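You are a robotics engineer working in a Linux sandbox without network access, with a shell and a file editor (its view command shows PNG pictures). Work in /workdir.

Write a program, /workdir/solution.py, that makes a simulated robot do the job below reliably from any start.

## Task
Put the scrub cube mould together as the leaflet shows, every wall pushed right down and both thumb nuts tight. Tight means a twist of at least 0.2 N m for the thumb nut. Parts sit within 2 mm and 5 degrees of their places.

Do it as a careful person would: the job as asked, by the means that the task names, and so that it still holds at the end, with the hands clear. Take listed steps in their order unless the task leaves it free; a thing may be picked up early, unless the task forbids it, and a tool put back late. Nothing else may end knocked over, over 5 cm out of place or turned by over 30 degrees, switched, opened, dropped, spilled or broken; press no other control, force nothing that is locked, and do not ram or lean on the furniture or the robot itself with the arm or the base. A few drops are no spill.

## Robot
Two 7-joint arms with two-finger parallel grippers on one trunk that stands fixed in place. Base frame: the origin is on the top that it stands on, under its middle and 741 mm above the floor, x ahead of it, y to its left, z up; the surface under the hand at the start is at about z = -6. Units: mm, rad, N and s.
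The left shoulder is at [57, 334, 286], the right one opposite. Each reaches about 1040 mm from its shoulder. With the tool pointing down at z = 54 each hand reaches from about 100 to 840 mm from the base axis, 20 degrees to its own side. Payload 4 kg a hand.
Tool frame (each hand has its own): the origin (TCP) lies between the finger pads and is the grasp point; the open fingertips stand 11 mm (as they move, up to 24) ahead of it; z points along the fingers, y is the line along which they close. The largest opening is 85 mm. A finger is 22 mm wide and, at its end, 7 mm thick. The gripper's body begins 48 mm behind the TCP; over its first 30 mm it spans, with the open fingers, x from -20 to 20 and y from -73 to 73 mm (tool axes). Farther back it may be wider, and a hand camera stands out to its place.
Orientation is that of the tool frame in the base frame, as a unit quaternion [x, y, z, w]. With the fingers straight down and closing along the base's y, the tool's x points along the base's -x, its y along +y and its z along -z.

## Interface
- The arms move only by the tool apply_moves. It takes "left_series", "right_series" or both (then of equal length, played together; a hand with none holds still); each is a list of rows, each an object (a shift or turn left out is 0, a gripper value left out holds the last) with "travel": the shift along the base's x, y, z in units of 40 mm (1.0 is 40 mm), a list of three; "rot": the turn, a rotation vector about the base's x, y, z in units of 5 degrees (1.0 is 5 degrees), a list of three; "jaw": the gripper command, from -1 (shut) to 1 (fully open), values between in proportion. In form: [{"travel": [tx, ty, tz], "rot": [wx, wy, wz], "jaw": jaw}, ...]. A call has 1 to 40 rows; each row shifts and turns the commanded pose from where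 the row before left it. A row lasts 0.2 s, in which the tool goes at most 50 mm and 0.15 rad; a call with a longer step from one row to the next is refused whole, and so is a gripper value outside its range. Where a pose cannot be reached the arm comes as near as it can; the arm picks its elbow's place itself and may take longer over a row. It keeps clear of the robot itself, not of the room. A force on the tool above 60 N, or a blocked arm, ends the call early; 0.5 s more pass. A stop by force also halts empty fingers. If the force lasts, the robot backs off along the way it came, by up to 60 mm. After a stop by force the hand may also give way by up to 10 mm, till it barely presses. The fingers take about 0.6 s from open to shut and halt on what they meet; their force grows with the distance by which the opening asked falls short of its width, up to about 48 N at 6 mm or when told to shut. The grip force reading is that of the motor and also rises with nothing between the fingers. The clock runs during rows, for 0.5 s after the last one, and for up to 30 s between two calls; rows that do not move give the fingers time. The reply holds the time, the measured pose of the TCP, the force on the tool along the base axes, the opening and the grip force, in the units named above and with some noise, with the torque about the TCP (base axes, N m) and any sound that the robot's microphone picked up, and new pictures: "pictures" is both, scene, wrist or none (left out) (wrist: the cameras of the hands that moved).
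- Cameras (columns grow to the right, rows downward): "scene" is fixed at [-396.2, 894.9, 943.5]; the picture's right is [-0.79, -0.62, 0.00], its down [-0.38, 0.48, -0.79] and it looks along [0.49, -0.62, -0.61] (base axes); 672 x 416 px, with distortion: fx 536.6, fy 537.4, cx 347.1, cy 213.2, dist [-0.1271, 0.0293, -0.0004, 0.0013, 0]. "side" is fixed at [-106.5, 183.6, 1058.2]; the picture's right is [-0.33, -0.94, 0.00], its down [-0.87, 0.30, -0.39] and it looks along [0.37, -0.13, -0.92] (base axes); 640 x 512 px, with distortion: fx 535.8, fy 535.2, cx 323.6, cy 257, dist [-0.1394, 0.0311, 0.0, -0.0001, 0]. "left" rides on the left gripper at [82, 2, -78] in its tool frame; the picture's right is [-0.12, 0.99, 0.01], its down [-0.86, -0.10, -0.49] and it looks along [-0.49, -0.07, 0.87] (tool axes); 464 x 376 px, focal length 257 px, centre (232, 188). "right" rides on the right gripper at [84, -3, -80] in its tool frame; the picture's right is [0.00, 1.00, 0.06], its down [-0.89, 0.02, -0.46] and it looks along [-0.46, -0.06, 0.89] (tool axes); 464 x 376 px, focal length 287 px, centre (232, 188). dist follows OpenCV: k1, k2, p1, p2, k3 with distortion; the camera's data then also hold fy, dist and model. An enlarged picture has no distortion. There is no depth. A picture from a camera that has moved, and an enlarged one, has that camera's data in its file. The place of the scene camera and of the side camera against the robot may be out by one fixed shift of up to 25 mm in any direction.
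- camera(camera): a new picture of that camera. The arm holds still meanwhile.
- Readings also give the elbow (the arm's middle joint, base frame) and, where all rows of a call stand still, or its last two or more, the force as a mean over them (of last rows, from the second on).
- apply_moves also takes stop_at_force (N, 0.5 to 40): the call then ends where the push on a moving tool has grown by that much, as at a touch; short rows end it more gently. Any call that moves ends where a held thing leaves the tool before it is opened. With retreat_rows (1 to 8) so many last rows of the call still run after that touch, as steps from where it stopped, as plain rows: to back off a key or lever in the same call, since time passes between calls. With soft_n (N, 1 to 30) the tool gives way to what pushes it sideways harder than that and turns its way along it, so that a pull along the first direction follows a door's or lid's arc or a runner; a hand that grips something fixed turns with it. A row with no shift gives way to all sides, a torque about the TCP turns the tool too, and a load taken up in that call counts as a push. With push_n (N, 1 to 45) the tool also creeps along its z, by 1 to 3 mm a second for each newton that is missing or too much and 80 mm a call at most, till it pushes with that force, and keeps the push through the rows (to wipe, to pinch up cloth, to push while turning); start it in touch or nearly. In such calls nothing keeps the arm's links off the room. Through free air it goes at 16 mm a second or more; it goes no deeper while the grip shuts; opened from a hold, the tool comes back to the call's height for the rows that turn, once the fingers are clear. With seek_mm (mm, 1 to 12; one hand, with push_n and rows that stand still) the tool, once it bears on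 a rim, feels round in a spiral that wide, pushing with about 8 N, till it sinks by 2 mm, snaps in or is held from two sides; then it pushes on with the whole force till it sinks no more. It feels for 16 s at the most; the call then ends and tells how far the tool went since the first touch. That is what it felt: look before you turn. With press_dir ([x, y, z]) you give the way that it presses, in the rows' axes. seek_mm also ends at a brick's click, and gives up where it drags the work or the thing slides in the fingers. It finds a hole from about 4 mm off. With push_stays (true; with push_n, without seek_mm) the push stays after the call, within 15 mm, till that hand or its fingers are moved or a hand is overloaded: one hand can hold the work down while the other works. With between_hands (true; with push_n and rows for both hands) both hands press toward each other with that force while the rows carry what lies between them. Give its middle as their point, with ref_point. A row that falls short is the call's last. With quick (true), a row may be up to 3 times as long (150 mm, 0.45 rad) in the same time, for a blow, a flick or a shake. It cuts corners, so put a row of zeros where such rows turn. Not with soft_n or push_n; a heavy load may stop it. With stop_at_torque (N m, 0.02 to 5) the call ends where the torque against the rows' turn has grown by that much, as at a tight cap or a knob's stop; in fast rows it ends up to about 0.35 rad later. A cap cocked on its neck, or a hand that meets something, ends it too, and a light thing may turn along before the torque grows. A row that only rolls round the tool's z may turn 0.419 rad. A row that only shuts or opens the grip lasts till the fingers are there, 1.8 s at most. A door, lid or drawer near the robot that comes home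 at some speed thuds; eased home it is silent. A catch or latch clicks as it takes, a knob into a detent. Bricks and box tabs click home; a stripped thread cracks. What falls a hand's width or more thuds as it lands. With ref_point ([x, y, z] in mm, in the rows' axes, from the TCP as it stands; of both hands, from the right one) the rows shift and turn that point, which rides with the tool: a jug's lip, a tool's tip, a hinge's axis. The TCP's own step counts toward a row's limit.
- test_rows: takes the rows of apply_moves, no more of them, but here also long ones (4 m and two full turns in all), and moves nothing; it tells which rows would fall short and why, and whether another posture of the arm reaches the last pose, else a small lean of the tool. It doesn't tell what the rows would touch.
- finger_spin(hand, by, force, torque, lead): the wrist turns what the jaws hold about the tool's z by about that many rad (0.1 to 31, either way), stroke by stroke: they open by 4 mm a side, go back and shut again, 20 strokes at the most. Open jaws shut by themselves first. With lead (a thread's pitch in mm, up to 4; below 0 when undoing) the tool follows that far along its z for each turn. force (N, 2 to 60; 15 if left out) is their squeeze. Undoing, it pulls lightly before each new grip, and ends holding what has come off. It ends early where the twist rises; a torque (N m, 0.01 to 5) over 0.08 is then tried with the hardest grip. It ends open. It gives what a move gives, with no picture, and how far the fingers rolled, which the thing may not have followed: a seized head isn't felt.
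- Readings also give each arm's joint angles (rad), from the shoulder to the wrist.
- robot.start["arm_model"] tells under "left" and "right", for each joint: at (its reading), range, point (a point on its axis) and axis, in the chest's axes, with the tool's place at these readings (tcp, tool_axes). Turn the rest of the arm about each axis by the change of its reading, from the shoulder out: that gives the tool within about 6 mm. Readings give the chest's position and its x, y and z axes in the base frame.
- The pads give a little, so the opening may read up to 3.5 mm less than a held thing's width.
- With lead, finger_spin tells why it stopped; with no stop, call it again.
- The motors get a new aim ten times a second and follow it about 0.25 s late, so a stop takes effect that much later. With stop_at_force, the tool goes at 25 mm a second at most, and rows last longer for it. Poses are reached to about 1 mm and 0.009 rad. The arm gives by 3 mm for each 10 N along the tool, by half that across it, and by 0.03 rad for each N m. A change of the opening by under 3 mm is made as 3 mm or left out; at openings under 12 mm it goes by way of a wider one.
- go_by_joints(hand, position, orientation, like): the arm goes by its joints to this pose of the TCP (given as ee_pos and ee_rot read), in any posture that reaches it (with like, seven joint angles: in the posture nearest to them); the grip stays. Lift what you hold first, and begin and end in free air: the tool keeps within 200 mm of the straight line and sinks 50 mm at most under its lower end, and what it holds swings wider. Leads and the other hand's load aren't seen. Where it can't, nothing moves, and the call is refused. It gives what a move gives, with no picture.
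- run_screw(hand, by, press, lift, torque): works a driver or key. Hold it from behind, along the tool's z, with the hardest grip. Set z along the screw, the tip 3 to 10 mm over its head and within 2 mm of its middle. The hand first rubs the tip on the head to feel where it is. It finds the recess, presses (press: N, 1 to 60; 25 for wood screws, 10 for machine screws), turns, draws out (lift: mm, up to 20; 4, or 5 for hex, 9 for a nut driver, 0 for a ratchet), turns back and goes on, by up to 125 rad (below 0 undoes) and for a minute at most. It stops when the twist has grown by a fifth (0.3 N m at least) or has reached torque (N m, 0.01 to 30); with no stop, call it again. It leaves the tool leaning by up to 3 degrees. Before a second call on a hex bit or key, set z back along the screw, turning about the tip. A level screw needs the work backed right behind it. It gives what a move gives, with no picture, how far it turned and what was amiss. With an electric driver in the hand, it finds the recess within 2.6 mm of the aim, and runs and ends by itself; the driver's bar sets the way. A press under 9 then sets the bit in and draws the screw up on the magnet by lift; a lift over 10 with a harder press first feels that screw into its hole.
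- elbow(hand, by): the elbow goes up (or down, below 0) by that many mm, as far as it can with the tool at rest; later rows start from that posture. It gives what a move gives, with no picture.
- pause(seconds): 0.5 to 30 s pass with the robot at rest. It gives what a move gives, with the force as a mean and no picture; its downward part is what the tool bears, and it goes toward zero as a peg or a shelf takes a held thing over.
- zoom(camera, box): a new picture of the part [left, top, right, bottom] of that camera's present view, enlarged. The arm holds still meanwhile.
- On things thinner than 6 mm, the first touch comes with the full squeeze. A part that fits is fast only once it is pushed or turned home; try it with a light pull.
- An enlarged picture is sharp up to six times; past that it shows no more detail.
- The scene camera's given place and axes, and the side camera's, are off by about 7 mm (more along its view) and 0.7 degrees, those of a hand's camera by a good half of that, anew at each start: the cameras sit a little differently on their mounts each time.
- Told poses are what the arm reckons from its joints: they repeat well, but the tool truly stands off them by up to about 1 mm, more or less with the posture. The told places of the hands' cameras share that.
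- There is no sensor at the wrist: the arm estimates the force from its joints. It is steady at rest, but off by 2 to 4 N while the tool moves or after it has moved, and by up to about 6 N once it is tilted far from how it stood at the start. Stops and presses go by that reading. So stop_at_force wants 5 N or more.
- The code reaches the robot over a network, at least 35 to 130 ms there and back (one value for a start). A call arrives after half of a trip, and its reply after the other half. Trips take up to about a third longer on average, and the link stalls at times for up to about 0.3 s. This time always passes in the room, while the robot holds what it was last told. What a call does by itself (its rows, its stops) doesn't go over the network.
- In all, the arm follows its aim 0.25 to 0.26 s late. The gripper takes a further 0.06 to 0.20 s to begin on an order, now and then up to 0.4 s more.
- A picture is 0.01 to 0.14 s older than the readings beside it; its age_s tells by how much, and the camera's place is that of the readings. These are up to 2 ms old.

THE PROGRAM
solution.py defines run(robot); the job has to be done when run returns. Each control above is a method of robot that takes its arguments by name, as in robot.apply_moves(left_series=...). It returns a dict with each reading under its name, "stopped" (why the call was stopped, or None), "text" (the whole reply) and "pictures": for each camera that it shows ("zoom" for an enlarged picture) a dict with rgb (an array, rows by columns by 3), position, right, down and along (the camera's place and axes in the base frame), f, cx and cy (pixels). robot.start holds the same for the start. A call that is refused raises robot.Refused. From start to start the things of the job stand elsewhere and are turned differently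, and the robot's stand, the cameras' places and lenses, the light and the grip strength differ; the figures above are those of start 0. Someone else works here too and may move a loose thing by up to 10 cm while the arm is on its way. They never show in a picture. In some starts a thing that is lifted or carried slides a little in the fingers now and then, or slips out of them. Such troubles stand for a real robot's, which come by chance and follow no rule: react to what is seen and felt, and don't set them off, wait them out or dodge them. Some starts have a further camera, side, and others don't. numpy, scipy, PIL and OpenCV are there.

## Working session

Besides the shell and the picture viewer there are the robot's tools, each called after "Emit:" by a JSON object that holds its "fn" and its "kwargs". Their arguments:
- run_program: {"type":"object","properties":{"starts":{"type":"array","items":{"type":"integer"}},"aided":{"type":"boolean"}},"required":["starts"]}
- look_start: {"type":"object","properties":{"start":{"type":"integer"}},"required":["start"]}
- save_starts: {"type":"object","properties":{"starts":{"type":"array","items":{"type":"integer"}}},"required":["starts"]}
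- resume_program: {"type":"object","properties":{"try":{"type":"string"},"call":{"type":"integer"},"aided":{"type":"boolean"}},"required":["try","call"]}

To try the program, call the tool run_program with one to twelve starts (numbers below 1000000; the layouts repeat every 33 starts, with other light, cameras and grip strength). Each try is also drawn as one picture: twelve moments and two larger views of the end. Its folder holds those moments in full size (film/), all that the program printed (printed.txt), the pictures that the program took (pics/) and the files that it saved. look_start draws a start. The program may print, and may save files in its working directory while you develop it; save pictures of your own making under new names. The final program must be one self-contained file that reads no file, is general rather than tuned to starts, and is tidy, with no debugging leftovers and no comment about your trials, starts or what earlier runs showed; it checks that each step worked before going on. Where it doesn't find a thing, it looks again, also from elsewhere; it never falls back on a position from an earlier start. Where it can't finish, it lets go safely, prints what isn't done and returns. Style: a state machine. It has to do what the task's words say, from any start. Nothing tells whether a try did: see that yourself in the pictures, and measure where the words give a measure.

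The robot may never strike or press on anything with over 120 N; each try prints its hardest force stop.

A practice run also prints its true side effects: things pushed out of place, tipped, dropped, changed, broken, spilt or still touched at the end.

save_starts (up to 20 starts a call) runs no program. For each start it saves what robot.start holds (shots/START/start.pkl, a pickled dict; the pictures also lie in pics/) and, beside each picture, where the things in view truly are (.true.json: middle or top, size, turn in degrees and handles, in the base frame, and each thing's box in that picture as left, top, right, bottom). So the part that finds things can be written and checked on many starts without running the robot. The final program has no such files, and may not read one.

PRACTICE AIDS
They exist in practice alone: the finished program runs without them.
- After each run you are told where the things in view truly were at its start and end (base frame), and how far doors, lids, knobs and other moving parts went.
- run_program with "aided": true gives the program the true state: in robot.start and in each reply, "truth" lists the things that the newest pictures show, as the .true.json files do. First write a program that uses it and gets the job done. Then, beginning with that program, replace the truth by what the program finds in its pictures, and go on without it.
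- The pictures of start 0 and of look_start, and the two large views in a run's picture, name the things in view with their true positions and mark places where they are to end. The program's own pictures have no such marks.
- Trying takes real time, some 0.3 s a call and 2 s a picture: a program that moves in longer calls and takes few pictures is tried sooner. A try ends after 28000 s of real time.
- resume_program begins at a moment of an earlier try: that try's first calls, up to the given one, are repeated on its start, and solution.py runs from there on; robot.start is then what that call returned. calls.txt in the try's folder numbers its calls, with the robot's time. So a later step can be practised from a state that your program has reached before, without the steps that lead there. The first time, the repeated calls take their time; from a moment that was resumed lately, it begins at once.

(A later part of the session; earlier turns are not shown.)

```bash
cd /workdir && cat src/h_plan.py; cat dev/lg.sh dev/dbg.py dev/sol.py dev/ed.py
```

```text
from g_scene import *  # DEV


# ------------------------------------------------------------------- grips

PAD_DEPTH = 10.0    # from the fingertip to the middle of the pad's end


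class Grips:
    """Ways to hold a part across one width: tool frames in the part's frame, and what each one costs."""

    def __init__(self, body, width, play, attitudes, pads):
        self.width, self.opening = width, width + play
        back = shift(0, 0, PAD_DEPTH - tip_of(width))
        frames = np.array([shift(*pad[:3]) @ attitude @ back for pad in pads for attitude in attitudes])
        room = clearance(self.sweep(frames), body, 6).min(1)
        self.frames = frames[room > 1]
        self.costs = np.repeat([pad[3] for pad in pads], len(attitudes))[room > 1] + 2 / room[room > 1]

    def sweep(self, frames):
        """Boxes round the hand as it comes to each frame."""
        return np.concatenate([hand_at(frames @ shift(0, 0, -back), self.opening) for back in (0, 20, 45)], -3)


@cache
def grips_for(shape, size):
    """All grips on a shape. A pad is given by the place of its end's middle, and a cost."""
    about_y = [spin(Y, angle) for angle in range(0, 360, 10)]
    across_y = [attitude @ spin(Z, flip) for attitude in about_y for flip in (0, 180)]
    if shape is NUT:
        kinds = [(2 * NUT_RADIUS * size, [spin(Z, twist) @ attitude for twist in range(0, 360, 30) for attitude in about_y],
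                  [(0, 0, NUT_HEIGHT * size + rise, cost) for rise, cost in ((-5.5, 0.2), (-2.5, 0), (1.5, 0.3))])]
    else:
        (end, face, _), top = shape.boxes[:, 1].max(0) * size, (48 if shape in (SIDE, LONG) else RIM) * size
        face = min(face, 4 * size)
        xs = [x * size for x in (-68, -50, -42, -33, -18, 0, 18, 33, 42, 50, 68) if abs(x) * size < end]
        on_faces = [(x, 0, z, 0.02 * abs(x) + 0.1 * (PAD_DEPTH - depth))
                    for x in xs for depth in (PAD_DEPTH, 2) for z in (top - depth, depth)]
        if shape is CROSS:
            on_faces += [(0, 0, top + 16 * size + rise, cost) for rise, cost in ((-3, -0.5), (0, 0))]
        kinds = [(2 * face, across_y, on_faces)]
        for side in (-1, 1):
            kinds.append((top, [spin(Z, lean) @ spin(X, -90 * side) @ spin(Z, flip)
                                for lean in range(-40, 41, 10) for flip in (0, 180)],
                          [(x, side * (face + beyond - PAD_DEPTH), top / 2, 1 + 0.01 * abs(x) - 0.1 * beyond)
                           for x in xs if abs(x) > 30 * size for beyond in (-5.6, -5, -4, -2.6, -0.8, 6)]))
        if shape is END:
            kinds.append((32 * size, [spin(Z, 90) @ attitude for attitude in across_y],
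                          [(0, y, top + rise, 0.03 * (y + 3 * rise - 9)) for y in (17, 20, 24, 28) for rise in (-3, 1, 4, 6)]))
    body = Thing(shape, pose(), size).boxes()
    return [Grips(body, width, play, attitudes, pads) for width, attitudes, pads in kinds for play in (12, 7)]


# ---------------------------------------------------------------- planning

# The arms keep low over the far side of the table, and off the robot's trunk and shoulders.
KEEP_OUT = place(pose(), [[(380, -2000, 605), (900, 2000, 900)], [(640, -2000, 0), (900, 2000, 900)],
                          [(-300, 640, 0), (190, 2000, 330)], [(-105, -34, 50), (62, 34, 108)],
                          [(-60, -25, 100), (18, 30, 300)], [(-300, -60, 300), (0, 150, 900)],
                          [(8, 278, -20), (112, 382, 6)], [(8, -382, -20), (112, -278, 6)]]
                 + rod(0, 0, 54, -20, 50) + rod(60, 330, 49, 0, 335) + rod(60, -330, 49, 0, 335))
CLUTTER = 80.0      # nothing but the leaflet stands higher than this over the table
CARRY_HEIGHT = CLUTTER + 22
STANDOFF = 60.0
HANDOVER_COST = 8.0
STROKES = (120, 80, 45)     # degrees by which the wrist turns a nut at a time, as the room allows


class Grasp:
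    """One arm's grip on one part."""

    def __init__(self, cost, arm, part, grips, index):
        self.cost, self.arm, self.part, self.grips = cost, arm, part, grips
        self.grip, self.width, self.opening = grips.frames[index], grips.width, grips.opening


class Planner:
    """Chooses grips and takes the arms through free air."""

    def __init__(self, arms, scene):
        self.arms, self.scene = arms, scene
        self.rests = {arm: arm.postures(tool_down((280, 600 * arm.side, 240), 170 * arm.side))[0][0] for arm in arms}

    def other(self, arm):
        return self.arms[arm is self.arms[0]]

    def obstacles(self, arm, posture=None, floor=0.0, but=None):
        """What an arm must not touch, with the other arm as it is or in the given posture."""
        other, scene = self.other(arm), self.scene
        ground = [[(-500, -2000, -100), (900, 2000, scene.table + floor)]]
        if not scene.leaflet:
            ground.append([(440, -2000, 0), (900, 2000, 200)])
        return joined([KEEP_OUT, place(pose(), ground), boxes_of(scene.things(), but),
                       *other.body(other.joints if posture is None else posture, shoulder=True)])

    def travel(self, arm, posture):
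        if arm.effort(posture) > 0.01:
            arm.travel(posture, self.obstacles(arm, floor=CLUTTER))

    def go(self, arm, frame):
        q, good = arm.postures(frame)
        if not good[0]:
            raise Trouble(f"the {arm.name} arm cannot reach its goal")
        self.travel(arm, q[0])

    def park(self, arm):
        if gap(arm.tool, arm.kinematics.frames(self.rests[arm])[0])[0] > 10:
            self.travel(arm, self.rests[arm])

    def standoff(self, frames):
        """The tool frames drawn back along the fingers till the hand is over everything."""
        lowest = corners_of(hand_at(frames, 40))[..., 2].min((-1, -2))
        back = np.maximum((self.scene.table + CARRY_HEIGHT - lowest) / np.maximum(-frames[..., 2, 2], 0.4), STANDOFF)
        result = frames.copy()
        result[..., :3, 3] -= back[..., None] * frames[..., :3, 2]
        return result

    def way_cost(self, arm, ways, opening, obstacles):
        """What it costs to pass through each row of tool frames: more where it is narrow, endless where it is barred."""
        room, last = np.full(len(ways), 6.0), None
        for frames in np.swapaxes(ways, 0, 1):
            alive = room > 0.5
            if alive.any():
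                room[alive] = np.minimum(room[alive], clearance(hand_at(frames[alive], opening), obstacles, 6).min(1))
            alive, q = room > 0.5, np.zeros((len(ways), 7))
            if alive.any():
                q[alive], good = arm.postures(frames[alive])
                good &= clearance(arm.links(q[alive])[:, 1:], obstacles, 6).min(1) >= 6
                room[alive] *= good & (last is None or np.abs(q - last)[alive].max(1) < 1.2)
            last = q
        return np.where(room > 0.5, 2 / np.maximum(room, 0.5), np.inf)

    def work_cost(self, arm, frames, opening, swing=(), but=None):
        """What it costs to come to each tool frame, to lift from it and to roll the tool by each `swing` there."""
        cost = np.where(frames[:, 2, 2] < -0.45, 4 * (1 + frames[:, 2, 2]), np.inf)
        frames = frames[np.isfinite(cost)]
        ways = [frames, frames @ shift(0, 0, -20), self.standoff(frames), shift(0, 0, CARRY_HEIGHT) @ frames,
                shift(0, 0, 20) @ frames] + [frames @ spin(Z, angle) for angle in swing]
        obstacles = self.obstacles(arm, self.rests[self.other(arm)], but=but)
        cost[np.isfinite(cost)] += self.way_cost(arm, np.stack(ways, 1), opening, obstacles)
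        return cost

    def seat_costs(self, arm, seat, grips, opening):
        """What it costs to set a part into its seat: a row for each grip, a column for each way round."""
        frames = shift(0, 0, 5 * (seat.shape is NUT)) @ seat.frames(self.scene.mould) @ grips[:, None]
        return self.work_cost(arm, frames.reshape(-1, 4, 4), opening).reshape(frames.shape[:2])

    def choose_spin(self, nut, seat):
        """The best grasp from straight above on a nut that stands on its stud, and the stroke that it has room for."""
        grips, options = grips_for(NUT, nut.size)[0], []
        upright = np.nonzero(grips.frames[:, 2, 3] > grips.frames[:, 2, 3].max() - 0.01)[0]
        frames = seat.frames(self.scene.mould)[0] @ grips.frames[upright]
        for arm, stroke in product(self.arms, STROKES):
            swing = np.array([-1, -2, -1, 1, 2]) * stroke / 4
            costs = grips.costs[upright] + self.work_cost(arm, frames, grips.opening, swing) + 120 / stroke
            options.append((Grasp(costs.min(), arm, nut, grips, upright[costs.argmin()]), stroke))
        grasp, stroke = min(options, key=lambda option: option[0].cost)
        if grasp.cost == np.inf:
            raise Trouble("no hand has room to turn the nut")
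        return grasp, stroke

    def choose_grasp(self, seat, whim):
        """The best way to pick up a part for the seat. `whim` lets other ways win now and then."""
        best, mould = None, self.scene.mould
        over_mould = place(mould.frame, [np.array([(-115, -60, 0), (115, 60, 100)]) * mould.size])
        for part in self.scene.loose_like(seat.shape):
            spare = 20.0 * (clearance(part.boxes(), over_mould).min() > 0)
            for grips, arm in product(grips_for(part.shape, part.size), self.arms):
                costs = spare + grips.costs + self.work_cost(arm, part.frame @ grips.frames, grips.opening, but=part)
                costs += whim * CHANCE.random(len(costs))
                costs[costs >= (best.cost if best else np.inf)] = np.inf
                onward = self.seat_costs(arm, seat, grips.frames[np.isfinite(costs)], grips.opening)
                costs[np.isfinite(costs)] += onward.min(1, initial=HANDOVER_COST)
                if costs.min() < (best.cost if best else np.inf):
                    best = Grasp(costs.min(), arm, part, grips, costs.argmin())
        return best

    def choose_handover(self, held, seat, whim):
        """The other arm's grasp on a held part, and the part's frame in the air for the handover."""
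        giver, taker, part = held.arm, self.other(held.arm), held.part
        grip, options = inv(giver.hold), []
        for grips in grips_for(part.shape, part.size):
            room = clearance(grips.sweep(grips.frames), held.grips.sweep(grip), 20).min(1)
            costs = grips.costs + np.where(room > 1, 20 / np.maximum(room, 1), np.inf) + whim * CHANCE.random(len(room))
            onward = self.seat_costs(taker, seat, grips.frames[np.isfinite(costs)], grips.opening)
            costs[np.isfinite(costs)] += onward.min(1, initial=2 * HANDOVER_COST)
            options += [Grasp(costs[i], taker, part, grips, i) for i in np.argsort(costs)[:6] if costs[i] < np.inf]
        for grasp in sorted(options, key=lambda option: option.cost):
            frame = self.meeting_frame({giver: grip, taker: grasp.grip})
            if frame is not None:
                return grasp, frame
        raise Trouble(f"the {part.shape.kind} cannot be handed over")

    def meeting_frame(self, grips):
        """A frame in the air at which both arms can hold a part by their grips, or None."""
        frames = np.tile(np.eye(4), (3000, 1, 1))
        frames[:, :3, :3] = Rotation.from_quat(CHANCE.normal(size=(len(frames), 4))).as_matrix()
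        frames[:, :3, 3] = CHANCE.uniform((260, -80, 150), (340, 80, 240), (len(frames), 3))
        costs = frames[:, 2, 3] / 200
        for arm, grip in grips.items():
            costs += 3 * norm((frames @ grip)[:, :3, 2] - unit(np.array([0, -arm.side, -1.0])), axis=1) ** 2
        frames = frames[np.argsort(costs)[:200]]
        good, bodies = True, []
        for arm, grip in grips.items():
            ways = np.stack([frames @ grip, frames @ grip @ shift(0, 0, -STANDOFF)], 1)
            obstacles = self.obstacles(arm, self.rests[self.other(arm)], CLUTTER)
            obstacles[:, 4] += 20
            good &= np.isfinite(self.way_cost(arm, ways, WIDE_OPEN, obstacles))
            bodies.append(arm.links(arm.postures(ways[:, 0])[0]))
        return next((frames[i] for i in np.nonzero(good)[0] if clearance(bodies[0][i], bodies[1][i]).min() >= 30), None)

    def free_place(self, arm):
        """The tool frame that has the arm's load resting on a free part of the table."""
        frames = np.array([tool_down(spot, yaw) for spot in grid((180, 400), (-200, 400), 25, 0) for yaw in (0, 90, 180, 270)])
        loads = place(frames @ arm.hold, arm.load.shape.boxes * arm.load.size)
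        rise = self.scene.table - min(corners_of(loads)[..., 2].min(), -tip_of(arm.opening)) + 1
        frames[:, 2, 3] += rise
        loads[:, :, 3, 2] += rise
        room = clearance(loads, joined([KEEP_OUT, boxes_of(self.scene.things())]), 60).min(1)
        return frames[(self.work_cost(arm, frames, arm.opening + 12) - room).argmin()]

    def views_of(self, arm, points, distance, radius, count):
        """Pictures of some points and what lies round them, from several sides."""
        if not self.other(arm).load:
            self.park(self.other(arm))
        arm.set_jaws(WIDE_OPEN)
        target, screens = points.mean(0), self.obstacles(arm)
        q, _, sights = arm.vantages(target, distance, self.obstacles(arm, floor=CLUTTER))
        costs, views = 6 * np.maximum(sights[:, 2] + 0.8, 0) + 0.5 * CHANCE.random(len(q)), []
        costs += [4 * hidden(points, target - distance * sight, screens).mean() for sight in sights]
        for _ in range(count + 3 if len(q) else 0):
            best = (costs + arm.effort(q)).argmin()
            costs += 5 * np.maximum(0.65 - norm(sights - sights[best], axis=1), 0)
            with suppress(NoWay):
                self.travel(arm, q[best])
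                views.append(arm.look(np.r_[points, target + np.insert(circle(0, 0, radius, 8), 2, 0, 1)]))
            if len(views) == count:
                return views
        raise Trouble(f"the {arm.name} arm cannot get a view")
#!/bin/bash
# lg.sh run from to [all]: log lines whose call number lies in from..to
awk -v a=${2:-0} -v b=${3:-99999} -v all=${4:-0} '{n=substr($1,2)+0} n>=a && n<=b && (all || ($2!="." && !(NF==2)))' /workdir/runs/$1/log.txt | sed -E 's/ +/ /g; s/\[ /[/g; s/([ \[-])0\./\1./g' | cut -c1-${W:-230}
import pickle, time
np.set_printoptions(precision=2, suppress=True, linewidth=200)
DEBUG = dict(n=0, tag='')
def record(link, control, arguments, reply):
    if control in ('camera', 'zoom'):
        p = list(reply['pictures'].values())[0]
        last = {k: v for k, v in link.readings.items() if k not in ('pictures', 'truth', 'arm_model', 'text')}
        if DEBUG['n'] == 0:
            pickle.dump(link.robot.start, open('start.pkl', 'wb'))
        pickle.dump(dict(pic=p, hand=arguments['camera'], last=last, truth=reply.get('truth')), open(f"r{DEBUG['n']:03d}_{DEBUG['tag']}.pkl", 'wb'))
        DEBUG['n'] += 1
    elif control != 'pause':
        h = arguments.get('hand') or ('left' if 'left_series' in arguments else 'right')
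        o = {k: v for k, v in arguments.items() if k not in ('hand', 'left_series', 'right_series', 'like', 'orientation', 'position')}
        extra = [l[:300] for l in reply.get('text', '').split('\n') if l and not l.startswith(('left', 'right', 'chest', 'clock'))]
        dq = np.abs(np.array(reply[h + '_joint angles']) - arguments['like']).max().round(2) if 'like' in arguments else ''
        note('   .', control[:5], h[0], reply.get('clock'), o, reply.get(h + '_ee_pos'), 'F', reply.get(h + '_force'), 'Tz', reply.get(h + '_wrist_torque', [0] * 3)[2], 'w', reply.get(h + '_gripper_width'), dq, *extra)
    DEBUG['calls'] = DEBUG.get('calls', 0) + 1
def note(*a):
    with open('log.txt', 'a') as f:
        print(f"[{DEBUG.get('calls', 0)}|{DEBUG['n']}]", *[round(float(v), 2) if isinstance(v, (float, np.floating)) else v for v in a], file=f)
RESUME = None
import io, base64, zlib
def _named():
    g = globals()
    d = {k: v for k, v in g.items() if isinstance(v, (type, Shape))}
    d.update({f'seat{i}': v for i, v in enumerate(SEATS)}); d.update({f'board{i}': v for i, v in enumerate(BOARDS)})
    d.update({'state' + v.name: v for v in State})
    return d
def checkpoint(job, state):
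    note(state.name); DEBUG['tag'] = state.name.lower().replace('_', '')
    ids = {id(v): k for k, v in _named().items()}; ids[id(job.link.robot)] = 'robot'; ids[id(job.overview)] = 'list'
    ids[id(job.link.readings.get('pictures'))] = 'list'
    if job.grasp: ids[id(job.grasp.grips)] = ('grips', PARTS.index(job.part.shape), float(job.part.size), grips_for(job.part.shape, job.part.size).index(job.grasp.grips))
    f = io.BytesIO(); p = pickle.Pickler(f); p.persistent_id = lambda o: ids.get(id(o)) if o is not None else None
    p.dump((job, state, CHANCE.bit_generator.state))
    open(f"job_{DEBUG.get('calls', 0):04d}_{state.name}.z", 'wb').write(zlib.compress(f.getvalue()))
def thaw(data, robot):
    names = _named(); names['robot'] = robot
    u = pickle.Unpickler(io.BytesIO(zlib.decompress(data))); u.persistent_load = lambda k: [] if k == 'list' else grips_for(PARTS[k[1]], k[2])[k[3]] if k[0] == 'grips' else names[k]
    job, state, CHANCE.bit_generator.state = u.load()
    return job, state
def resume(robot):
    job, state = thaw(base64.b64decode(RESUME), robot)
    note('resumed', job.link.readings['clock'], robot.start.get('clock'))
    job.run(state)
"""from sol import * : the debug build's names, with notes going to the screen."""
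import sys,os,glob,subprocess,time; os.environ['OMP_NUM_THREADS']='1'
sys.path[:0]=['/workdir/dev','/tmp/solbuild']; os.makedirs('/tmp/solbuild',exist_ok=True)
open('/tmp/solbuild/solmod.py','w').write('\n\n'.join(''.join(l for l in open(f) if not l.rstrip().endswith('# DEV')) for f in ['/workdir/src/a_geom.py','/workdir/dev/dbg.py']+sorted(glob.glob('/workdir/src/[b-y]_*.py'))))
import solmod; from solmod import *; from mont import mont
solmod.note=lambda *a:print(*[round(float(v),2) if isinstance(v,(float,np.floating)) else v for v in a])
def job_at(run,call,state=''):
    f=[f for f in sorted(glob.glob(f'/workdir/runs/{run}/job_*{state}.z')) if int(f.split('job_')[1][:4])<=call][-1]
    return thaw(open(f,'rb').read(),None)[0]
def pic(run,i): return pickle.load(open(glob.glob(f'/workdir/runs/{run}/r{i:03d}_*.pkl')[0],'rb'))
def view_at(run,i,job):
    d=pic(run,i); return View(d['pic'],job.arms[HANDS.index(d['hand'])].camera,d['last'][d['hand']+'_gripper_width'])
def bgr(run,i): return np.ascontiguousarray(pic(run,i)['pic']['rgb'][...,::-1])
def overlay(view,things,blockers=(),scale=2):
    im=cv2.resize(np.clip(view.image[...,::-1],0,255).astype(np.uint8),None,fx=scale,fy=scale,interpolation=cv2.INTER_CUBIC)
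    def dot(u,c): cv2.circle(im,tuple(np.round(((u+.5)*scale-.5)*16).astype(int).tolist()),20,c,-1,cv2.LINE_AA,4)
    for t in things:
        b=[*blockers,boxes_of(things,t)]; m=Match(t,view,1,b)
        for u in m._visible(b)[1]: dot(u,(0,0,255))
        for u,e in zip(view.project(t.at(m.model)),m.misses()):
            if abs(e)<max(.8,.3/view.grain(t.middle())): dot(u,(0,255,0))
    return im
def sub(f,a,b):
    f="/workdir/src/"+[n for n in __import__("os").listdir("/workdir/src") if n.startswith(f+"_")][0]
    s=open(f).read(); assert s.count(a)==1,(f,a,s.count(a)); open(f,"w").write(s.replace(a,b))
def span(f,a,b,new):
    """replace from the start of a up to (not including) b"""
    f="/workdir/src/"+[n for n in __import__("os").listdir("/workdir/src") if n.startswith(f+"_")][0]
    s=open(f).read(); assert s.count(a)==1,(f,a,s.count(a)); i=s.index(a); j=s.index(b,i+1) if b else len(s)
    open(f,"w").write(s[:i]+new+s[j:])
```

```bash
cd /workdir && grep -n "HAND_OVER" runs/017_start2/log.txt | head -2; W=200 dev/lg.sh 017_start2 100 190 | head -70
```

```text
153:[178|44] HAND_OVER
158:[179|44] HAND_OVER
[102|30] take in thumb [132. 450. 2.] up 1.00 .95/227;
[102|30] take in
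[102|30] grasp side wall left 21.0 [328.9 505.29 24.2 ] grip [-. . 48.79] [. . -1.] 19.42
[106|31] last look .95 198 [.16 .44 -.09] .27
[115|32] align .78 2.03 off [-.2 .2 96.1] [-.2 .1 .2] slid [-.8 -.1 .3] [.5 -1.2 .1] mould [224.7 125.4 13.8]
[118|33] align .71 2.3 off [.1 -.3 11.2] [. .1 -.4] slid [-.4 .1 1.5] [.2 -1.6 .2] mould [224.7 125.6 13.5]
[119|33] touch [.54 -.1 .14]
[120|33] pushed [.54 -.2 .04] {}
[129|35] check side wall .88 [-. .5 -.3] .17 mould [224.6 125.4 14. ] 23.65
[129|35] grasp side wall left 21.12 [288.35 494.77 24.09] grip [2.48 . 48.57] [-.17 . -.98] 19.42
[132|36] last look .94 139 [.51 .25 .52] .35
[141|37] align .87 8.47 off [-.2 -.3 96.5] [.1 .1 .2] slid [-2.8 .2 12.5] [.4 -.6 -. ] mould [224.8 125.5 13.4]
[150|39] watch .84 290 slid [.2 -.2 .6] [-.1 .2 .1] [-.68 -.27 -.03]
[155|40] align .85 .27 off [-1.2 .1 96.5] [.1 .1 .2] slid [.3 -. -.5] [.1 -.2 -.1] mould [224.8 125.7 13.8]
[158|41] align .88 .54 off [.2 -.8 11.6] [-.3 -.2 -.4] slid [-.2 -.1 .3] [.1 .3 .1] mould [224.9 125.6 13.2]
[159|41] touch [-.07 -.03 .2 ]
[160|41] pushed [.13 -.13 .1 ] {}
[169|43] check side wall .88 [-.4 .4 .1] .79 mould [225. 125.6 13.7] 23.64
[169|43] grasp long divider left 28.67 [247.78 484.01 24.59] grip [. . -4.17] [. . 1.] 15.71
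[172|44] last look .92 128 [.54 .46 .25] .71
[178|44] handover 2.79 [-36.49 . 48.48] [-.17 . -.98] 10.71 [334.73 -10.57 191.15] [-.1 .99 -.03]
[178|44] TROUBLE the left arm finds no free way
[179|44] handover 2.68 [38.95 . 48.69] [. . -1.] 15.71 [326.77 21.56 197.68] [.05 1. -.05]
[179|44] TROUBLE the left arm finds no free way
[180|44] handover 2.7 [-36.49 . 48.48] [-.17 . -.98] 15.71 [338.67 -28.79 212.2 ] [.01 .99 .13]
[180|44] TROUBLE the left arm finds no free way
[181|44] handover 2.89 [51.22 . 47.84] [-.34 . -.94] 15.71 [322.87 -67.48 199.07] [.12 .94 -.32]
[181|44] TROUBLE the left arm finds no free way
[182|44] handover 2.59 [-36.49 . 48.48] [-.17 . -.98] 15.71 [303.56 -25.9 200.61] [-.01 .98 .17]
[182|44] TROUBLE the left arm finds no free way
[183|44] handover 2.74 [34.11 . 47.84] [.34 . -.94] 15.71 [317.45 -47.81 205.63] [-.16 .97 .16]
[183|44] TROUBLE the left arm finds no free way
[184|44] handover 2.81 [-34.11 . 47.84] [-.34 . -.94] 15.71 [333.78 -57.83 205.66] [-.12 .88 -.46]
[184|44] TROUBLE the left arm finds no free way
[185|44] handover 2.75 [38.95 . 48.69] [. . -1.] 15.71 [324.29 4.74 165.35] [.03 1. .07]
[185|44] TROUBLE the left arm finds no free way
```

```bash
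cd /workdir && W=170 dev/lg.sh 017_start12 300 700 | head -90
```

```text
[300|66] align .75 .24 off [-.5 -.5 42. ] [-. . -.2] slid [.6 -.2 .2] [-. -.3 -.1] mould [209.6 -34.1 13.9]
[301|66] touch [-.38 .56 .33]
[302|66] pushed [.82 .66 .13] {}
[311|68] check end wall .88 [.6 .1 .3] .37 mould [210. -33.7 14. ] 98.37
[311|68] grasp thumb nut right 21.31 [231.01 229.02 9.59] grip [. -. 30.72] [-. . -1.] 37.96
[314|69] last look .88 76 [-.01 -.18 -.02] 2.66
[323|70] align .64 .08 off [-.2 -.1 49.9] [.1 .3 .2] slid [-.3 -.1 .1] [-.2 -.4 -.5] mould [210. -33.5 14.4]
[326|71] align .8 .11 off [.1 .1 17.1] [-.2 -.2 .2] slid [.3 -.3 -.2] [-. -.3 -. ] mould [210.1 -33.3 14.4]
[327|71] touch [-.45 .33 10.23]
[336|73] check thumb nut .91 [-.2 .3 5.1] .67 mould [210.4 -33.6 14.5] 98.36
[339|74] last look .88 76 [-.12 -.37 -.22] .02
[343|74] stroke 120 4.89
[391|74] twist .2 True 19 [-.3 -.4 .5]
[395|74] twist .2 False 120 [.3 -.2 .4]
[399|74] twist .2 False 120 [.2 -.3 -.1]
[403|74] twist .2 False 120 [.2 -.1 -.1]
[407|74] twist .2 False 120 [.2 -. -.2]
[411|74] twist .2 True 5 [-. -.1 .1]
[415|74] twist .2 False 120 [.4 -. -.4]
[419|74] twist .2 True 65 [.1 .2 .3]
[423|74] twist .2 True 1 [.1 -.5 .3]
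[427|74] twist .5 True 5 [-.2 .4 -.3]
[433|75] twist .5 True 3 [-.3 .4 .9]
[445|77] twist .5 True 1 [-. -.5 .3]
[451|78] twist .5 True 1 [.1 -.5 .3]
[457|79] twist .5 True 3 [-. -.4 .2]
[463|80] twist .5 True 2 [-. -.3 .2]
[469|81] twist .3 True 0 [.1 -.4 .1]
[478|83] check thumb nut .94 [-.2 .3 -.2] .7 mould [210.5 -33.5 14.5] 98.47
[478|83] grasp thumb nut right 21.31 [211.31 267.25 9.71] grip [. -. 30.72] [-. . -1.] 37.96
[481|84] last look .89 76 [.12 -.14 -.1 ] 3.07
[490|85] align .71 .13 off [-.4 .2 49.5] [.2 -. -.1] slid [-.6 -.5 .7] [.1 -.2 .1] mould [210.5 -33.5 14.4]
[493|86] align .84 .22 off [.5 -.1 17.2] [.3 .2 -.2] slid [-1.1 .4 1.7] [-.1 -.8 .1] mould [210.2 -33.6 14.1]
[494|86] touch [-.89 -.29 4.91]
[503|88] check thumb nut .93 [-.2 .3 4.8] .47 mould [210.8 -33.8 14.3] 98.45
[506|89] last look .81 76 [-.56 -.03 1.56] .01
[510|89] stroke 120 6.38
[574|89] twist .2 False 120 [.4 1.2 .2]
[578|89] twist .2 False 120 [.7 1.2 . ]
[582|89] twist .2 True 3 [.2 1. .3]
[586|89] twist .2 True 1 [.4 .5 .6]
[596|90] twist .5 True 3 [-.1 -.5 -.2]
[602|91] twist .5 True 12 [-.1 -.6 -.1]
[608|92] twist .5 True 1 [-.1 -.4 -.4]
[614|93] twist .5 True 1 [-.4 -.5 -.1]
[620|94] twist .5 True 1 [-.7 -.3 .1]
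[626|95] twist .5 True 1 [-1. -.3 .2]
[632|96] twist .3 True 1 [-.9 -1.2 -.1]
[641|98] check thumb nut .94 [-.2 .3 -.1] 1.12 mould [207.6 -33.5 14.1] 97.61
```

```bash
cd /workdir && W=250 dev/lg.sh 017_start2 0 102 | head -30; cat src/d_vision.py src/e_search.py
```

```text
[46|13] cal right 928.74 [224.44 125.05 13.37] [3.25 1.7 .08]
[63|18] cal left 926.26 [224.53 125.62 13.76] [-3.55 2.5 -.18]
[63|18] leaflet [440. 28. -4.] boards [205.27 -308.24 1.54] [223.07 -195.77 13.76] table -5.12
[63|18] inspect [330.03 505.48 24.44]
[72|21] take in side [288. 495. 24.] up 1.00 .86/674; side [329. 505. 24.] up 1.00 .85/660; long [248. 484. 25.] up -1.00 .79/379; thumb [166. 343. 2.] up 1.00 .92/122; thumb [131. 450. 2.] up 1.00 .88/64; thumb [146. 464. 45.] up -.98 .48/48;
[72|21] take in thumb [131. 450. 2.] up 1.00 .89/75; thumb [153. 473. 66.] up .86 .62/31;
[72|21] inspect [219.21 -116.17 30.79]
[82|24] take in cross [214. -95. 28.] up 1.00 .91/467; cross [222. -178. 29.] up 1.00 .91/443; cross [219. -117. 29.] up 1.00 .89/445; end w [164. -259. 8.] up .73 .91/283; end w [258. -322. 4.] up .84 .85/123;
[82|24] take in end w [258. -322. 4.] up .84 .85/123;
[82|24] inspect [257.95 -320.22 5.04]
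[91|27] take in end w [258. -321. 5.] up .84 .88/547;
[91|27] take in
[91|27] inspect [132.86 449.07 9.52]
[102|30] take in thumb [132. 450. 2.] up 1.00 .95/227;
[102|30] take in
[102|30] grasp side wall left 21.0 [328.9 505.29 24.2 ] grip [-. . 48.79] [. . -1.] 19.42
from c_shapes import *  # DEV


# ---------------------------------------------------------------- pictures

VIVID = 14      # the glow from which a pixel counts as having a colour


def told_frame(picture):
    axes = Rotation.from_matrix(np.c_[picture["right"], picture["down"], picture["along"]])
    return pose(axes.as_matrix(), picture["position"])


def sample(image, pixels):
    """The image's values at an array of pixel places."""
    grid = np.float32(pixels.reshape((-1,) + pixels.shape[-2:]))
    values = cv2.remap(image, grid, None, cv2.INTER_CUBIC, borderMode=cv2.BORDER_REPLICATE)
    return values.reshape(pixels.shape[:-1] + image.shape[2:])


class Camera:
    """A hand's camera: where it is told to sit, and what calibration adds to that."""

    def __init__(self, picture, tool):
        self.mount = inv(tool) @ told_frame(picture)
        self.correction = np.eye(4)
        self.balance = np.ones(3, np.float32)
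        self.f, self.centre = picture["f"], np.array([picture["cx"], picture["cy"]])
        self.extent = np.array(picture["rgb"].shape[1::-1])

    def balance_white(self, views):
        """Takes the bright half of the pictures, which is mostly table, as neutral."""
        pixels = np.concatenate([view.image[:220].reshape(-1, 3) for view in views])
        level = pixels.mean(1)
        tint = np.median(pixels[level >= np.median(level)] / level[level >= np.median(level), None], 0)
        self.balance = (1 / tint).astype(np.float32)

    def pixels(self, tool, points):
        local = apply(inv(tool @ self.mount @ self.correction), points)
        return self.f * local[:, :2] / np.maximum(local[:, 2:], 1) + self.centre

    def window(self, tool, points):
        """The box to enlarge so that it holds the points; None where that is most of the view."""
        pixels = np.clip(self.pixels(tool, points), 0, self.extent)
        share = max(((np.ptp(pixels, axis=0) + 30) / self.extent).max(), 0.27)
        if share > 0.85:
            return None
        half = share * self.extent / 2
        middle = np.clip((pixels.min(0) + pixels.max(0)) / 2, half, self.extent - half)
        return [int(v) for v in np.r_[middle - half, middle + half]]


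class View:
    """One picture of a hand's camera."""

    def __init__(self, picture, camera, opening):
        self.camera, self.told = camera, told_frame(picture)
        self.f, self.centre = picture["f"], np.array([picture["cx"], picture["cy"]]) - 0.5
        self.image = cv2.GaussianBlur(np.asarray(picture["rgb"], np.float32), (0, 0), 0.7)
        self.fingers = place(self.told @ inv(camera.mount), finger_boxes(opening))
        self.fingers[:, 4] += (1.5, 0, 1.5)
        self.drift = np.zeros(3)    # during a fit, how far the arm seems to stand off its told place

    @property
    def frame(self):
        return moved(self.told @ self.camera.correction, self.drift)

    @property
    def eye(self):
        return self.frame[:3, 3]

    def project(self, points):
        local = apply(inv(self.frame), points)
        return self.f * local[..., :2] / np.maximum(local[..., 2:], 1) + self.centre

    def cells(self, points):
        """The rows and columns of the pixels nearest to the points."""
        pixels = np.clip(self.project(points) + 0.5, 0, self.camera.extent - 1).astype(int)
        return pixels[..., 1], pixels[..., 0]

    def grain(self, points):
        """Millimetres to a pixel at the points."""
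        return np.maximum(apply(inv(self.frame), points)[..., 2], 20) / self.f

    def rays(self, pixels):
        flat = (pixels - self.centre) / self.f
        return np.concatenate([flat, np.ones_like(flat[..., :1])], -1) @ self.frame[:3, :3].T

    def on_level(self, pixels, z):
        rays = self.rays(pixels)
        return self.eye + rays * (z - self.eye[2]) / np.minimum(rays[..., 2:], -1e-3)

    def slope(self, points, normals):
        """Pixels that the points go along picture normals, for each mm along the base's axes."""
        local = apply(inv(self.frame), points)
        depth = np.maximum(local[..., 2:], 1)
        along = -(normals * local[..., :2]).sum(-1, keepdims=True) / depth
        return self.f / depth * np.concatenate([normals, along], -1) @ self.frame[:3, :3].T

    def inside(self, pixels, rim=4):
        return ((pixels > rim) & (pixels < self.camera.extent - 1 - rim)).all(-1)

    def sees(self, points, blockers=()):
        return self.inside(self.project(points)) & ~hidden(points, self.eye, joined([self.fingers, *blockers]))

    @cached_property
    def glow(self):
        """For each pixel, how light, dark, purple and yellow it is."""
        red, green, blue = np.moveaxis(self.image * self.camera.balance, 2, 0)
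        level = 100 * np.log(red + green + blue + 120)
        level -= np.percentile(level[:220], 70)
        chroma = np.maximum([(red + blue) / 2 - green, (red + green) / 2 - blue], 0)
        return np.dstack([level + VIVID, -level - VIVID, *chroma]).astype(np.float32)

    def covered(self, things):
        """The pixels that the fingers and the things take up."""
        cover = np.zeros(self.image.shape[:2], np.uint8)
        for corners in self.project(corners_of(self.fingers)):
            cv2.fillConvexPoly(cover, cv2.convexHull(np.int32(corners)), 1)
        for thing in things:
            for face in thing.shape.faces:
                cv2.fillPoly(cover, [np.int32(np.round(self.project(thing.at(face))))], 1)
        cover[[0, -1]] = cover[:, [0, -1]] = 1
        return cv2.dilate(cover, np.ones((5, 5))) > 0


# ------------------------------------------------------------ edge fitting

BLUR = 0.3      # pixels by which a picture may swell or shrink a thing's outline
DRIFT = 0.3     # mm by which an arm may stand off its told place


def senses(edges, eyes, ups):
    """For eyes and upward directions in a shape's frame: +1 or -1 by the side of each edge that glows more, else 0."""
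    first, second = (eyes @ edges[:, k].T > (edges[:, k] * edges[:, 0]).sum(1) for k in (2, 3))
    lit = ups @ (edges[:, 2] - edges[:, 3]).T
    crease = first & second & (np.abs(lit) > 0.5) & (edges[:, 4, 2] != DARK)
    return np.float32(first) - second + crease * np.sign(lit), first != second


class Match:
    """Edge points of a thing, and where a picture shows them within `reach` mm."""

    def __init__(self, thing, view, reach, blockers=()):
        self.thing, self.view = thing, view
        self.span = float(np.clip(reach / view.grain(thing.middle()), 2.5, 30))
        edges, pixels, normals, outline = self._visible(blockers)
        offsets, falls = self._search(pixels, normals, edges[:, 4, 2].astype(int)) if len(edges) else np.zeros((2, 0))
        found = falls > 3
        self.tried = len(edges)
        self.model, self.outline = edges[found, 0], outline[found]
        self.pixels = (pixels + normals * offsets[:, None])[found]
        self.normals, self.weights = normals[found], np.minimum(falls[found] / VIVID, 1)

    def _visible(self, blockers):
        """The edge points in sight that no other edge crowds, with normals along which the glow falls."""
        thing, view, axes = self.thing, self.view, self.thing.frame[:3, :3]
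        sense, outline = senses(thing.shape.edges, apply(inv(thing.frame), view.eye) / thing.size, axes[2])
        index = np.nonzero(sense)[0]
        index = index[view.sees(thing.points()[index], [thing.boxes(), *blockers])]
        edges, points = thing.shape.edges[index], thing.points()[index]
        pixels = view.project(points)
        tangents = unit(view.project(points + 0.1 * edges[:, 1] @ axes.T) - pixels) * sense[index, None]
        normals = tangents[:, ::-1] * (-1, 1)
        across = np.abs(normals @ pixels.T - (normals * pixels).sum(1, keepdims=True))
        along = np.abs(tangents @ pixels.T - (tangents * pixels).sum(1, keepdims=True))
        i, j = np.nonzero((across < 3) & (along < 1.4 / view.grain(points)[:, None]))
        crowding = ((norm(np.cross(edges[j, 0] - edges[i, 0], edges[i, 1]), axis=1) > 1.2)
                    & (np.abs((normals[i] * normals[j]).sum(1)) > 0.8))
        clear = ~np.isin(np.arange(len(index)), i[crowding])
        return edges[clear], pixels[clear], normals[clear], outline[index][clear]

    def _search(self, pixels, normals, colours):
        """The best change of colour across each edge point: its offset in pixels, and how far the glow falls there."""
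        steps, rows = np.arange(-np.ceil(self.span) - 1.5, np.ceil(self.span) + 2, 0.5), np.arange(len(pixels))
        beside = np.multiply.outer((-1, 0, 1), normals[:, None, ::-1] * (1, -1))
        lines = pixels[:, None] + normals[:, None] * steps[:, None] + beside
        change = norm(np.gradient(sample(self.view.image, lines).mean(0), axis=1), axis=2)
        glow = sample(self.view.glow, lines).mean(0)[rows, :, colours]
        peak = (change >= np.roll(change, 1, 1)) & (change > np.roll(change, -1, 1)) & (np.abs(steps) <= self.span)
        fall = peak * (np.roll(glow, 3, 1) - np.roll(glow, -3, 1))
        best = (np.minimum(fall, 20) * np.exp(-(steps / self.span) ** 2)).argmax(1)
        before, top, after = (change[rows, (best + k) % len(steps)] for k in (-1, 0, 1))
        between = 0.25 * (before - after) / np.minimum(before - 2 * top + after, -1e-6)
        return steps[best] + np.clip(between, -0.5, 0.5), fall[rows, best]

    def misses(self):
        return ((self.view.project(self.thing.at(self.model)) - self.pixels) * self.normals).sum(1)

    def hits(self):
        return int((np.abs(self.misses()) < max(0.8, 0.3 / self.view.grain(self.thing.middle()))).sum())


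class Support:
    """How many edge points were in sight, how many of them are borne out, and by how many pictures."""

    def __init__(self, matches):
        self.tried, self.hits = sum(match.tried for match in matches), sum(match.hits() for match in matches)
        self.share = self.hits / (self.tried + 8)
        self.witnesses = sum(match.hits() > 0.1 * len(match.thing.shape.edges) for match in matches)


class Belief:
    """Where a thing is taken to be, and how surely: in mm and degrees along the axes of `about`."""

    def __init__(self, thing, mm, degrees, about=None):
        self.about = pose(None, thing.middle()) if about is None else about
        self.local = inv(thing.frame) @ self.about
        self.weights = 1 / np.r_[np.broadcast_to(mm, 3), rad(np.broadcast_to(degrees, 3))] ** 2


def solve(thing, matches, belief, size_doubt=None):
    """Moves a thing to fit its matches. Given a doubt of its size, this also calibrates size and camera."""
    views = list(dict.fromkeys(match.view for match in matches))
    camera, size = views[0].camera, thing.size
    doubts = np.r_[6, 6, 8, rad([1, 1, 1]), size_doubt] if size_doubt else np.full(7, 1e-8)
    weights = np.r_[belief.weights, 1 / doubts ** 2, np.full(3 * len(views), DRIFT ** -2 if len(views) > 1 else 1e12)]
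    for loosen in (8, 4, 2, 1, 1) if size_doubt else (2, 1, 1):
        anchor = thing.frame @ belief.local
        offsets = [inv(belief.about) @ anchor, camera.correction if size_doubt else pose()]
        state = np.concatenate([np.r_[offset[:3, 3], turn_of(offset[:3, :3])] for offset in offsets]
                               + [[thing.size - size]] + [view.drift for view in views])
        normal, pull = np.diag(weights), weights * state
        for match in matches:
            points, misses = thing.at(match.model), match.misses()
            slope = match.view.slope(points, match.normals)
            rows = np.zeros((len(points), len(weights)))
            for column, frame, sign in ((0, anchor, 1), (6, match.view.frame, -1)):
                moment = np.cross(points - frame[:3, 3], slope)
                rows[:, column:column + 6] = sign * np.c_[slope @ frame[:3, :3], moment @ frame[:3, :3]]
            rows[:, 12] = (slope * (match.model @ thing.frame[:3, :3].T)).sum(1)
            rows[:, 13 + 3 * views.index(match.view):][:, :3] = -slope
            trust = match.weights / (1 + (misses / (0.2 * match.span * loosen)) ** 2) / 0.7 ** 2
            swell = trust * match.outline / np.sqrt(trust @ match.outline + BLUR ** -2)
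            normal += rows.T @ (rows * trust[:, None]) - np.outer(swell @ rows, swell @ rows)
            pull += rows.T @ (trust * misses) - (swell @ rows) * (swell @ misses)
        step = -np.linalg.solve(normal, pull)
        thing.frame = anchor @ pose(turn(step[3:6]), step[:3]) @ inv(belief.local)
        if size_doubt:
            camera.correction = camera.correction @ pose(turn(step[9:12]), step[6:9])
            thing.size += step[12]
        for view, change in zip(views, step[13:].reshape(-1, 3)):
            view.drift += change


def fit(thing, views, belief, reaches, blockers=(), size_doubt=None):
    """Settles a thing on the pictures' edges, searching ever closer. Returns how well they bear it out.

    A large thing that fits well also sets the pictures right against each other.
    """
    for reach in reaches:
        matches = [Match(thing, view, reach, blockers) for view in views]
        solve(thing, matches, belief, size_doubt)
    result = Support(matches)
    for view in views:
        if result.share > 0.6 and result.hits > 500:
            view.told = moved(view.told, view.drift)
        view.drift[:] = 0
    return result
from d_vision import *  # DEV


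# ------------------------------------------------------------------ search

BEARINGS = np.array([turn(Z * 2.4 * k) @ (np.sqrt(1 - z * z), 0, z) for k, z in enumerate(np.linspace(-1, 1, 240))])


class Sketch:
    """Some of a shape's edge points, about its middle, and the bearings from which each one shows."""

    def __init__(self, shape, size, count):
        thing = Thing(shape, pose(), size)
        self.frame = thing.frame = pose(None, -thing.middle())
        edges = np.float32(shape.edges)
        edges[:, 0] = thing.at(edges[:, 0])
        self.edges = edges[np.random.default_rng(0).permutation(len(edges))[:count]]
        self.shows = np.array([~hidden(self.edges[:, 0], 300 * bearing, thing.boxes()) for bearing in BEARINGS])


class EdgeMap:
    """For each pixel, colour and one of twelve directions, the nearest edge that no known thing explains."""

    def __init__(self, view, shape, known):
        self.view, self.open = view, ~view.covered(known)
        if shape.colour == DARK:
            self.open &= cv2.dilate(view.glow[..., PURPLE:].max(2), np.ones((5, 5))) < VIVID
        self.area = cv2.medianBlur(np.uint8(self.open & (view.glow[..., shape.colour] > VIVID)), 3) > 0
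        self.colours = np.unique(shape.edges[:, 4, 2]).astype(int)
        self.nearest = np.full((len(self.colours), 12) + self.open.shape + (2,), -9999, np.int16)
        for table, colour in zip(self.nearest, self.colours):
            glow = cv2.GaussianBlur(view.glow[..., colour], (0, 0), 0.6)
            dx, dy = (cv2.Sobel(glow, cv2.CV_32F, *order) for order in ((1, 0), (0, 1)))
            edges = (cv2.Canny(np.int16(dx * 8), np.int16(dy * 8), 110, 240, L2gradient=True) > 0) & self.open
            direction = np.arctan2(dx, -dy) * 6 / np.pi
            for k in range(12):
                chosen = edges & (np.abs((direction - k + 6) % 12 - 6) < 0.85)
                if chosen.any():
                    _, labels = cv2.distanceTransformWithLabels(np.uint8(~chosen), cv2.DIST_L2, 5,
                                                                labelType=cv2.DIST_LABEL_PIXEL)
                    table[k] = np.argwhere(chosen)[labels - 1, ::-1]

    def compare(self, sketch, frames, slack):
        """For a shape's edge points at many frames: how far they count, agree and miss (mm), and along what."""
        edges, local = sketch.edges, np.float32(inv(self.view.frame) @ frames)
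        eyes = -np.einsum("nij,ni->nj", local[:, :3, :3], local[:, :3, 3])
        sense = senses(edges, eyes, np.float32(frames[:, 2, :3]))[0] * sketch.shows[(eyes @ BEARINGS.T).argmax(1)]
        x, y, z = np.moveaxis(local[:, :3, :3] @ edges[:, 0].T + local[:, :3, 3:], 1, 0)
        tx, ty, tz = np.moveaxis(local[:, :3, :3] @ edges[:, 1].T, 1, 0) * sense
        z = np.maximum(z, 1)
        x, y = x / z, y / z
        tx, ty = tx - x * tz, ty - y * tz
        u, v = self.view.f * x + float(self.view.centre[0]), self.view.f * y + float(self.view.centre[1])
        row, column = (np.clip(w + 0.5, 0, limit - 1).astype(int) for w, limit in zip((v, u), self.open.shape))
        direction = (np.arctan2(ty, tx) * (6 / np.pi) + 12.5).astype(int) % 12
        nearest = self.nearest[np.searchsorted(self.colours, edges[:, 4, 2]), direction, row, column]
        du, dv = ((w - nearest[..., k]) * z / self.view.f for k, w in enumerate((u, v)))
        length = np.hypot(tx, ty) + 1e-6
        nx, ny = ty / length, -tx / length
        agreement = np.maximum(1 - np.hypot(du, dv) / slack, 0)
        return length * self.open[row, column], agreement, du * nx + dv * ny, (nx, ny, -nx * x - ny * y)


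def rate(sketch, frames, maps, slack):
    """The evidence that the pictures give for a shape at each frame."""
    scores = np.zeros(len(frames))
    for edge_map in maps:
        near = np.nonzero(edge_map.view.inside(edge_map.view.project(frames[:, :3, 3]), -120))[0]
        for part in np.array_split(near, len(near) // 1000 + 1):
            counts, agreement = edge_map.compare(sketch, frames[part], slack)[:2]
            scores[part] += (counts * (agreement - 0.3)).mean(1)
    return scores


def draw_in(sketch, frames, maps, slack, stiffness):
    """One step that takes each frame toward the edges within `slack` mm."""
    normal, pull = np.diag(stiffness), 0
    levers = sketch.edges[:, 0] @ frames[:, :3, :3].transpose(0, 2, 1)
    for edge_map in maps:
        counts, agreement, misses, slope = edge_map.compare(sketch, frames, slack)
        slope = np.stack(slope, 2) @ edge_map.view.frame[:3, :3].T
        rows = np.concatenate([slope, np.cross(levers, slope)], 2)
        trusted = (rows * (counts * agreement)[..., None]).transpose(0, 2, 1)
        normal, pull = normal + trusted @ rows, pull + trusted @ misses[..., None]
    step = -np.linalg.solve(normal, pull)[..., 0]
    frames[:, :3, :3], frames[:, :3, 3] = turn(step[:, 3:]) @ frames[:, :3, :3], frames[:, :3, 3] + step[:, :3]


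def search(shape, size, maps, spots, attitudes, level=False, count=8):
    """The likeliest places of a shape and their scores, starting with its middle at each spot in each attitude."""
    if not len(spots):
        return {}
    few, many = Sketch(shape, size, 100), Sketch(shape, size, 260)
    widest = min(14, 0.5 * norm(few.edges[:, 0], axis=1).max())
    finest = 7.0 if level else max(1.0, 2 * min(m.view.eye[2] / m.view.f for m in maps))
    frames = np.tile(np.eye(4), (len(spots), len(attitudes), 1, 1))
    frames[..., :3, :3], frames[..., :3, 3] = attitudes, spots[:, None]
    scores = rate(few, frames.reshape(-1, 4, 4), maps, widest).reshape(frames.shape[:2])
    scores[scores < np.sort(scores, 1)[:, -4:].min(1, keepdims=True)] = -np.inf
    frames = frames.reshape(-1, 4, 4)[np.argsort(-scores.ravel())[:400]]
    stiffness = (1, 1, 1, 1e9, 1e9, 100) if level else (1, 1, 2, 200, 200, 100)
    for slacks in np.geomspace(widest, finest, 10).reshape(2, -1).tolist():
        for slack in slacks:
            draw_in(many, frames, maps, slack, stiffness)
        scores = rate(many, frames, maps, slack)
        order = np.argsort(-scores)[:150]
        frames, scores = frames[order], scores[order]
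    found = {}
    for frame, score in zip(frames, scores):
        thing = Thing(shape, frame @ many.frame, size)
        if len(found) < count and not any(thing.lies_like(other) for other in found):
            found[thing] = score
    return found


def spots_in(maps, heights, spacing):
    """Places over the work surface near which the pictures that have them in view show the colour looked for."""
    spots = []
    for z in heights:
        places = np.concatenate([m.view.on_level(np.argwhere(m.area)[::3, ::-1], z) for m in maps])
        places = places[(np.abs(places[:, :2] - (300, 0)) < (290, 720)).all(1)]
        cells = np.unique(np.round(places[:, :2] / spacing) @ (1, 1j)) * spacing
        spots.append(np.c_[cells.real, cells.imag, np.full(len(cells), z)])
    spots = np.concatenate(spots)
    denials = showings = 0
    for m in maps:
        cells, reach = m.view.cells(spots), 1.5 * spacing / m.view.grain(spots)
        denials += cv2.distanceTransform(np.uint8(m.open & ~m.area), cv2.DIST_L2, 3)[cells] > reach
        showings += cv2.distanceTransform(np.uint8(~m.area), cv2.DIST_L2, 3)[cells] < reach
    return spots[denials <= (showings >= 2)]


def grid(xs, ys, spacing, z):
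    return np.array([(x, y, z) for x in range(*xs, spacing) for y in range(*ys, spacing)])


def attitudes_of(yaws, rolls=(0,)):
    return np.array([turn(Z * rad(yaw)) @ turn(X * rad(roll)) for yaw in yaws for roll in rolls])
```

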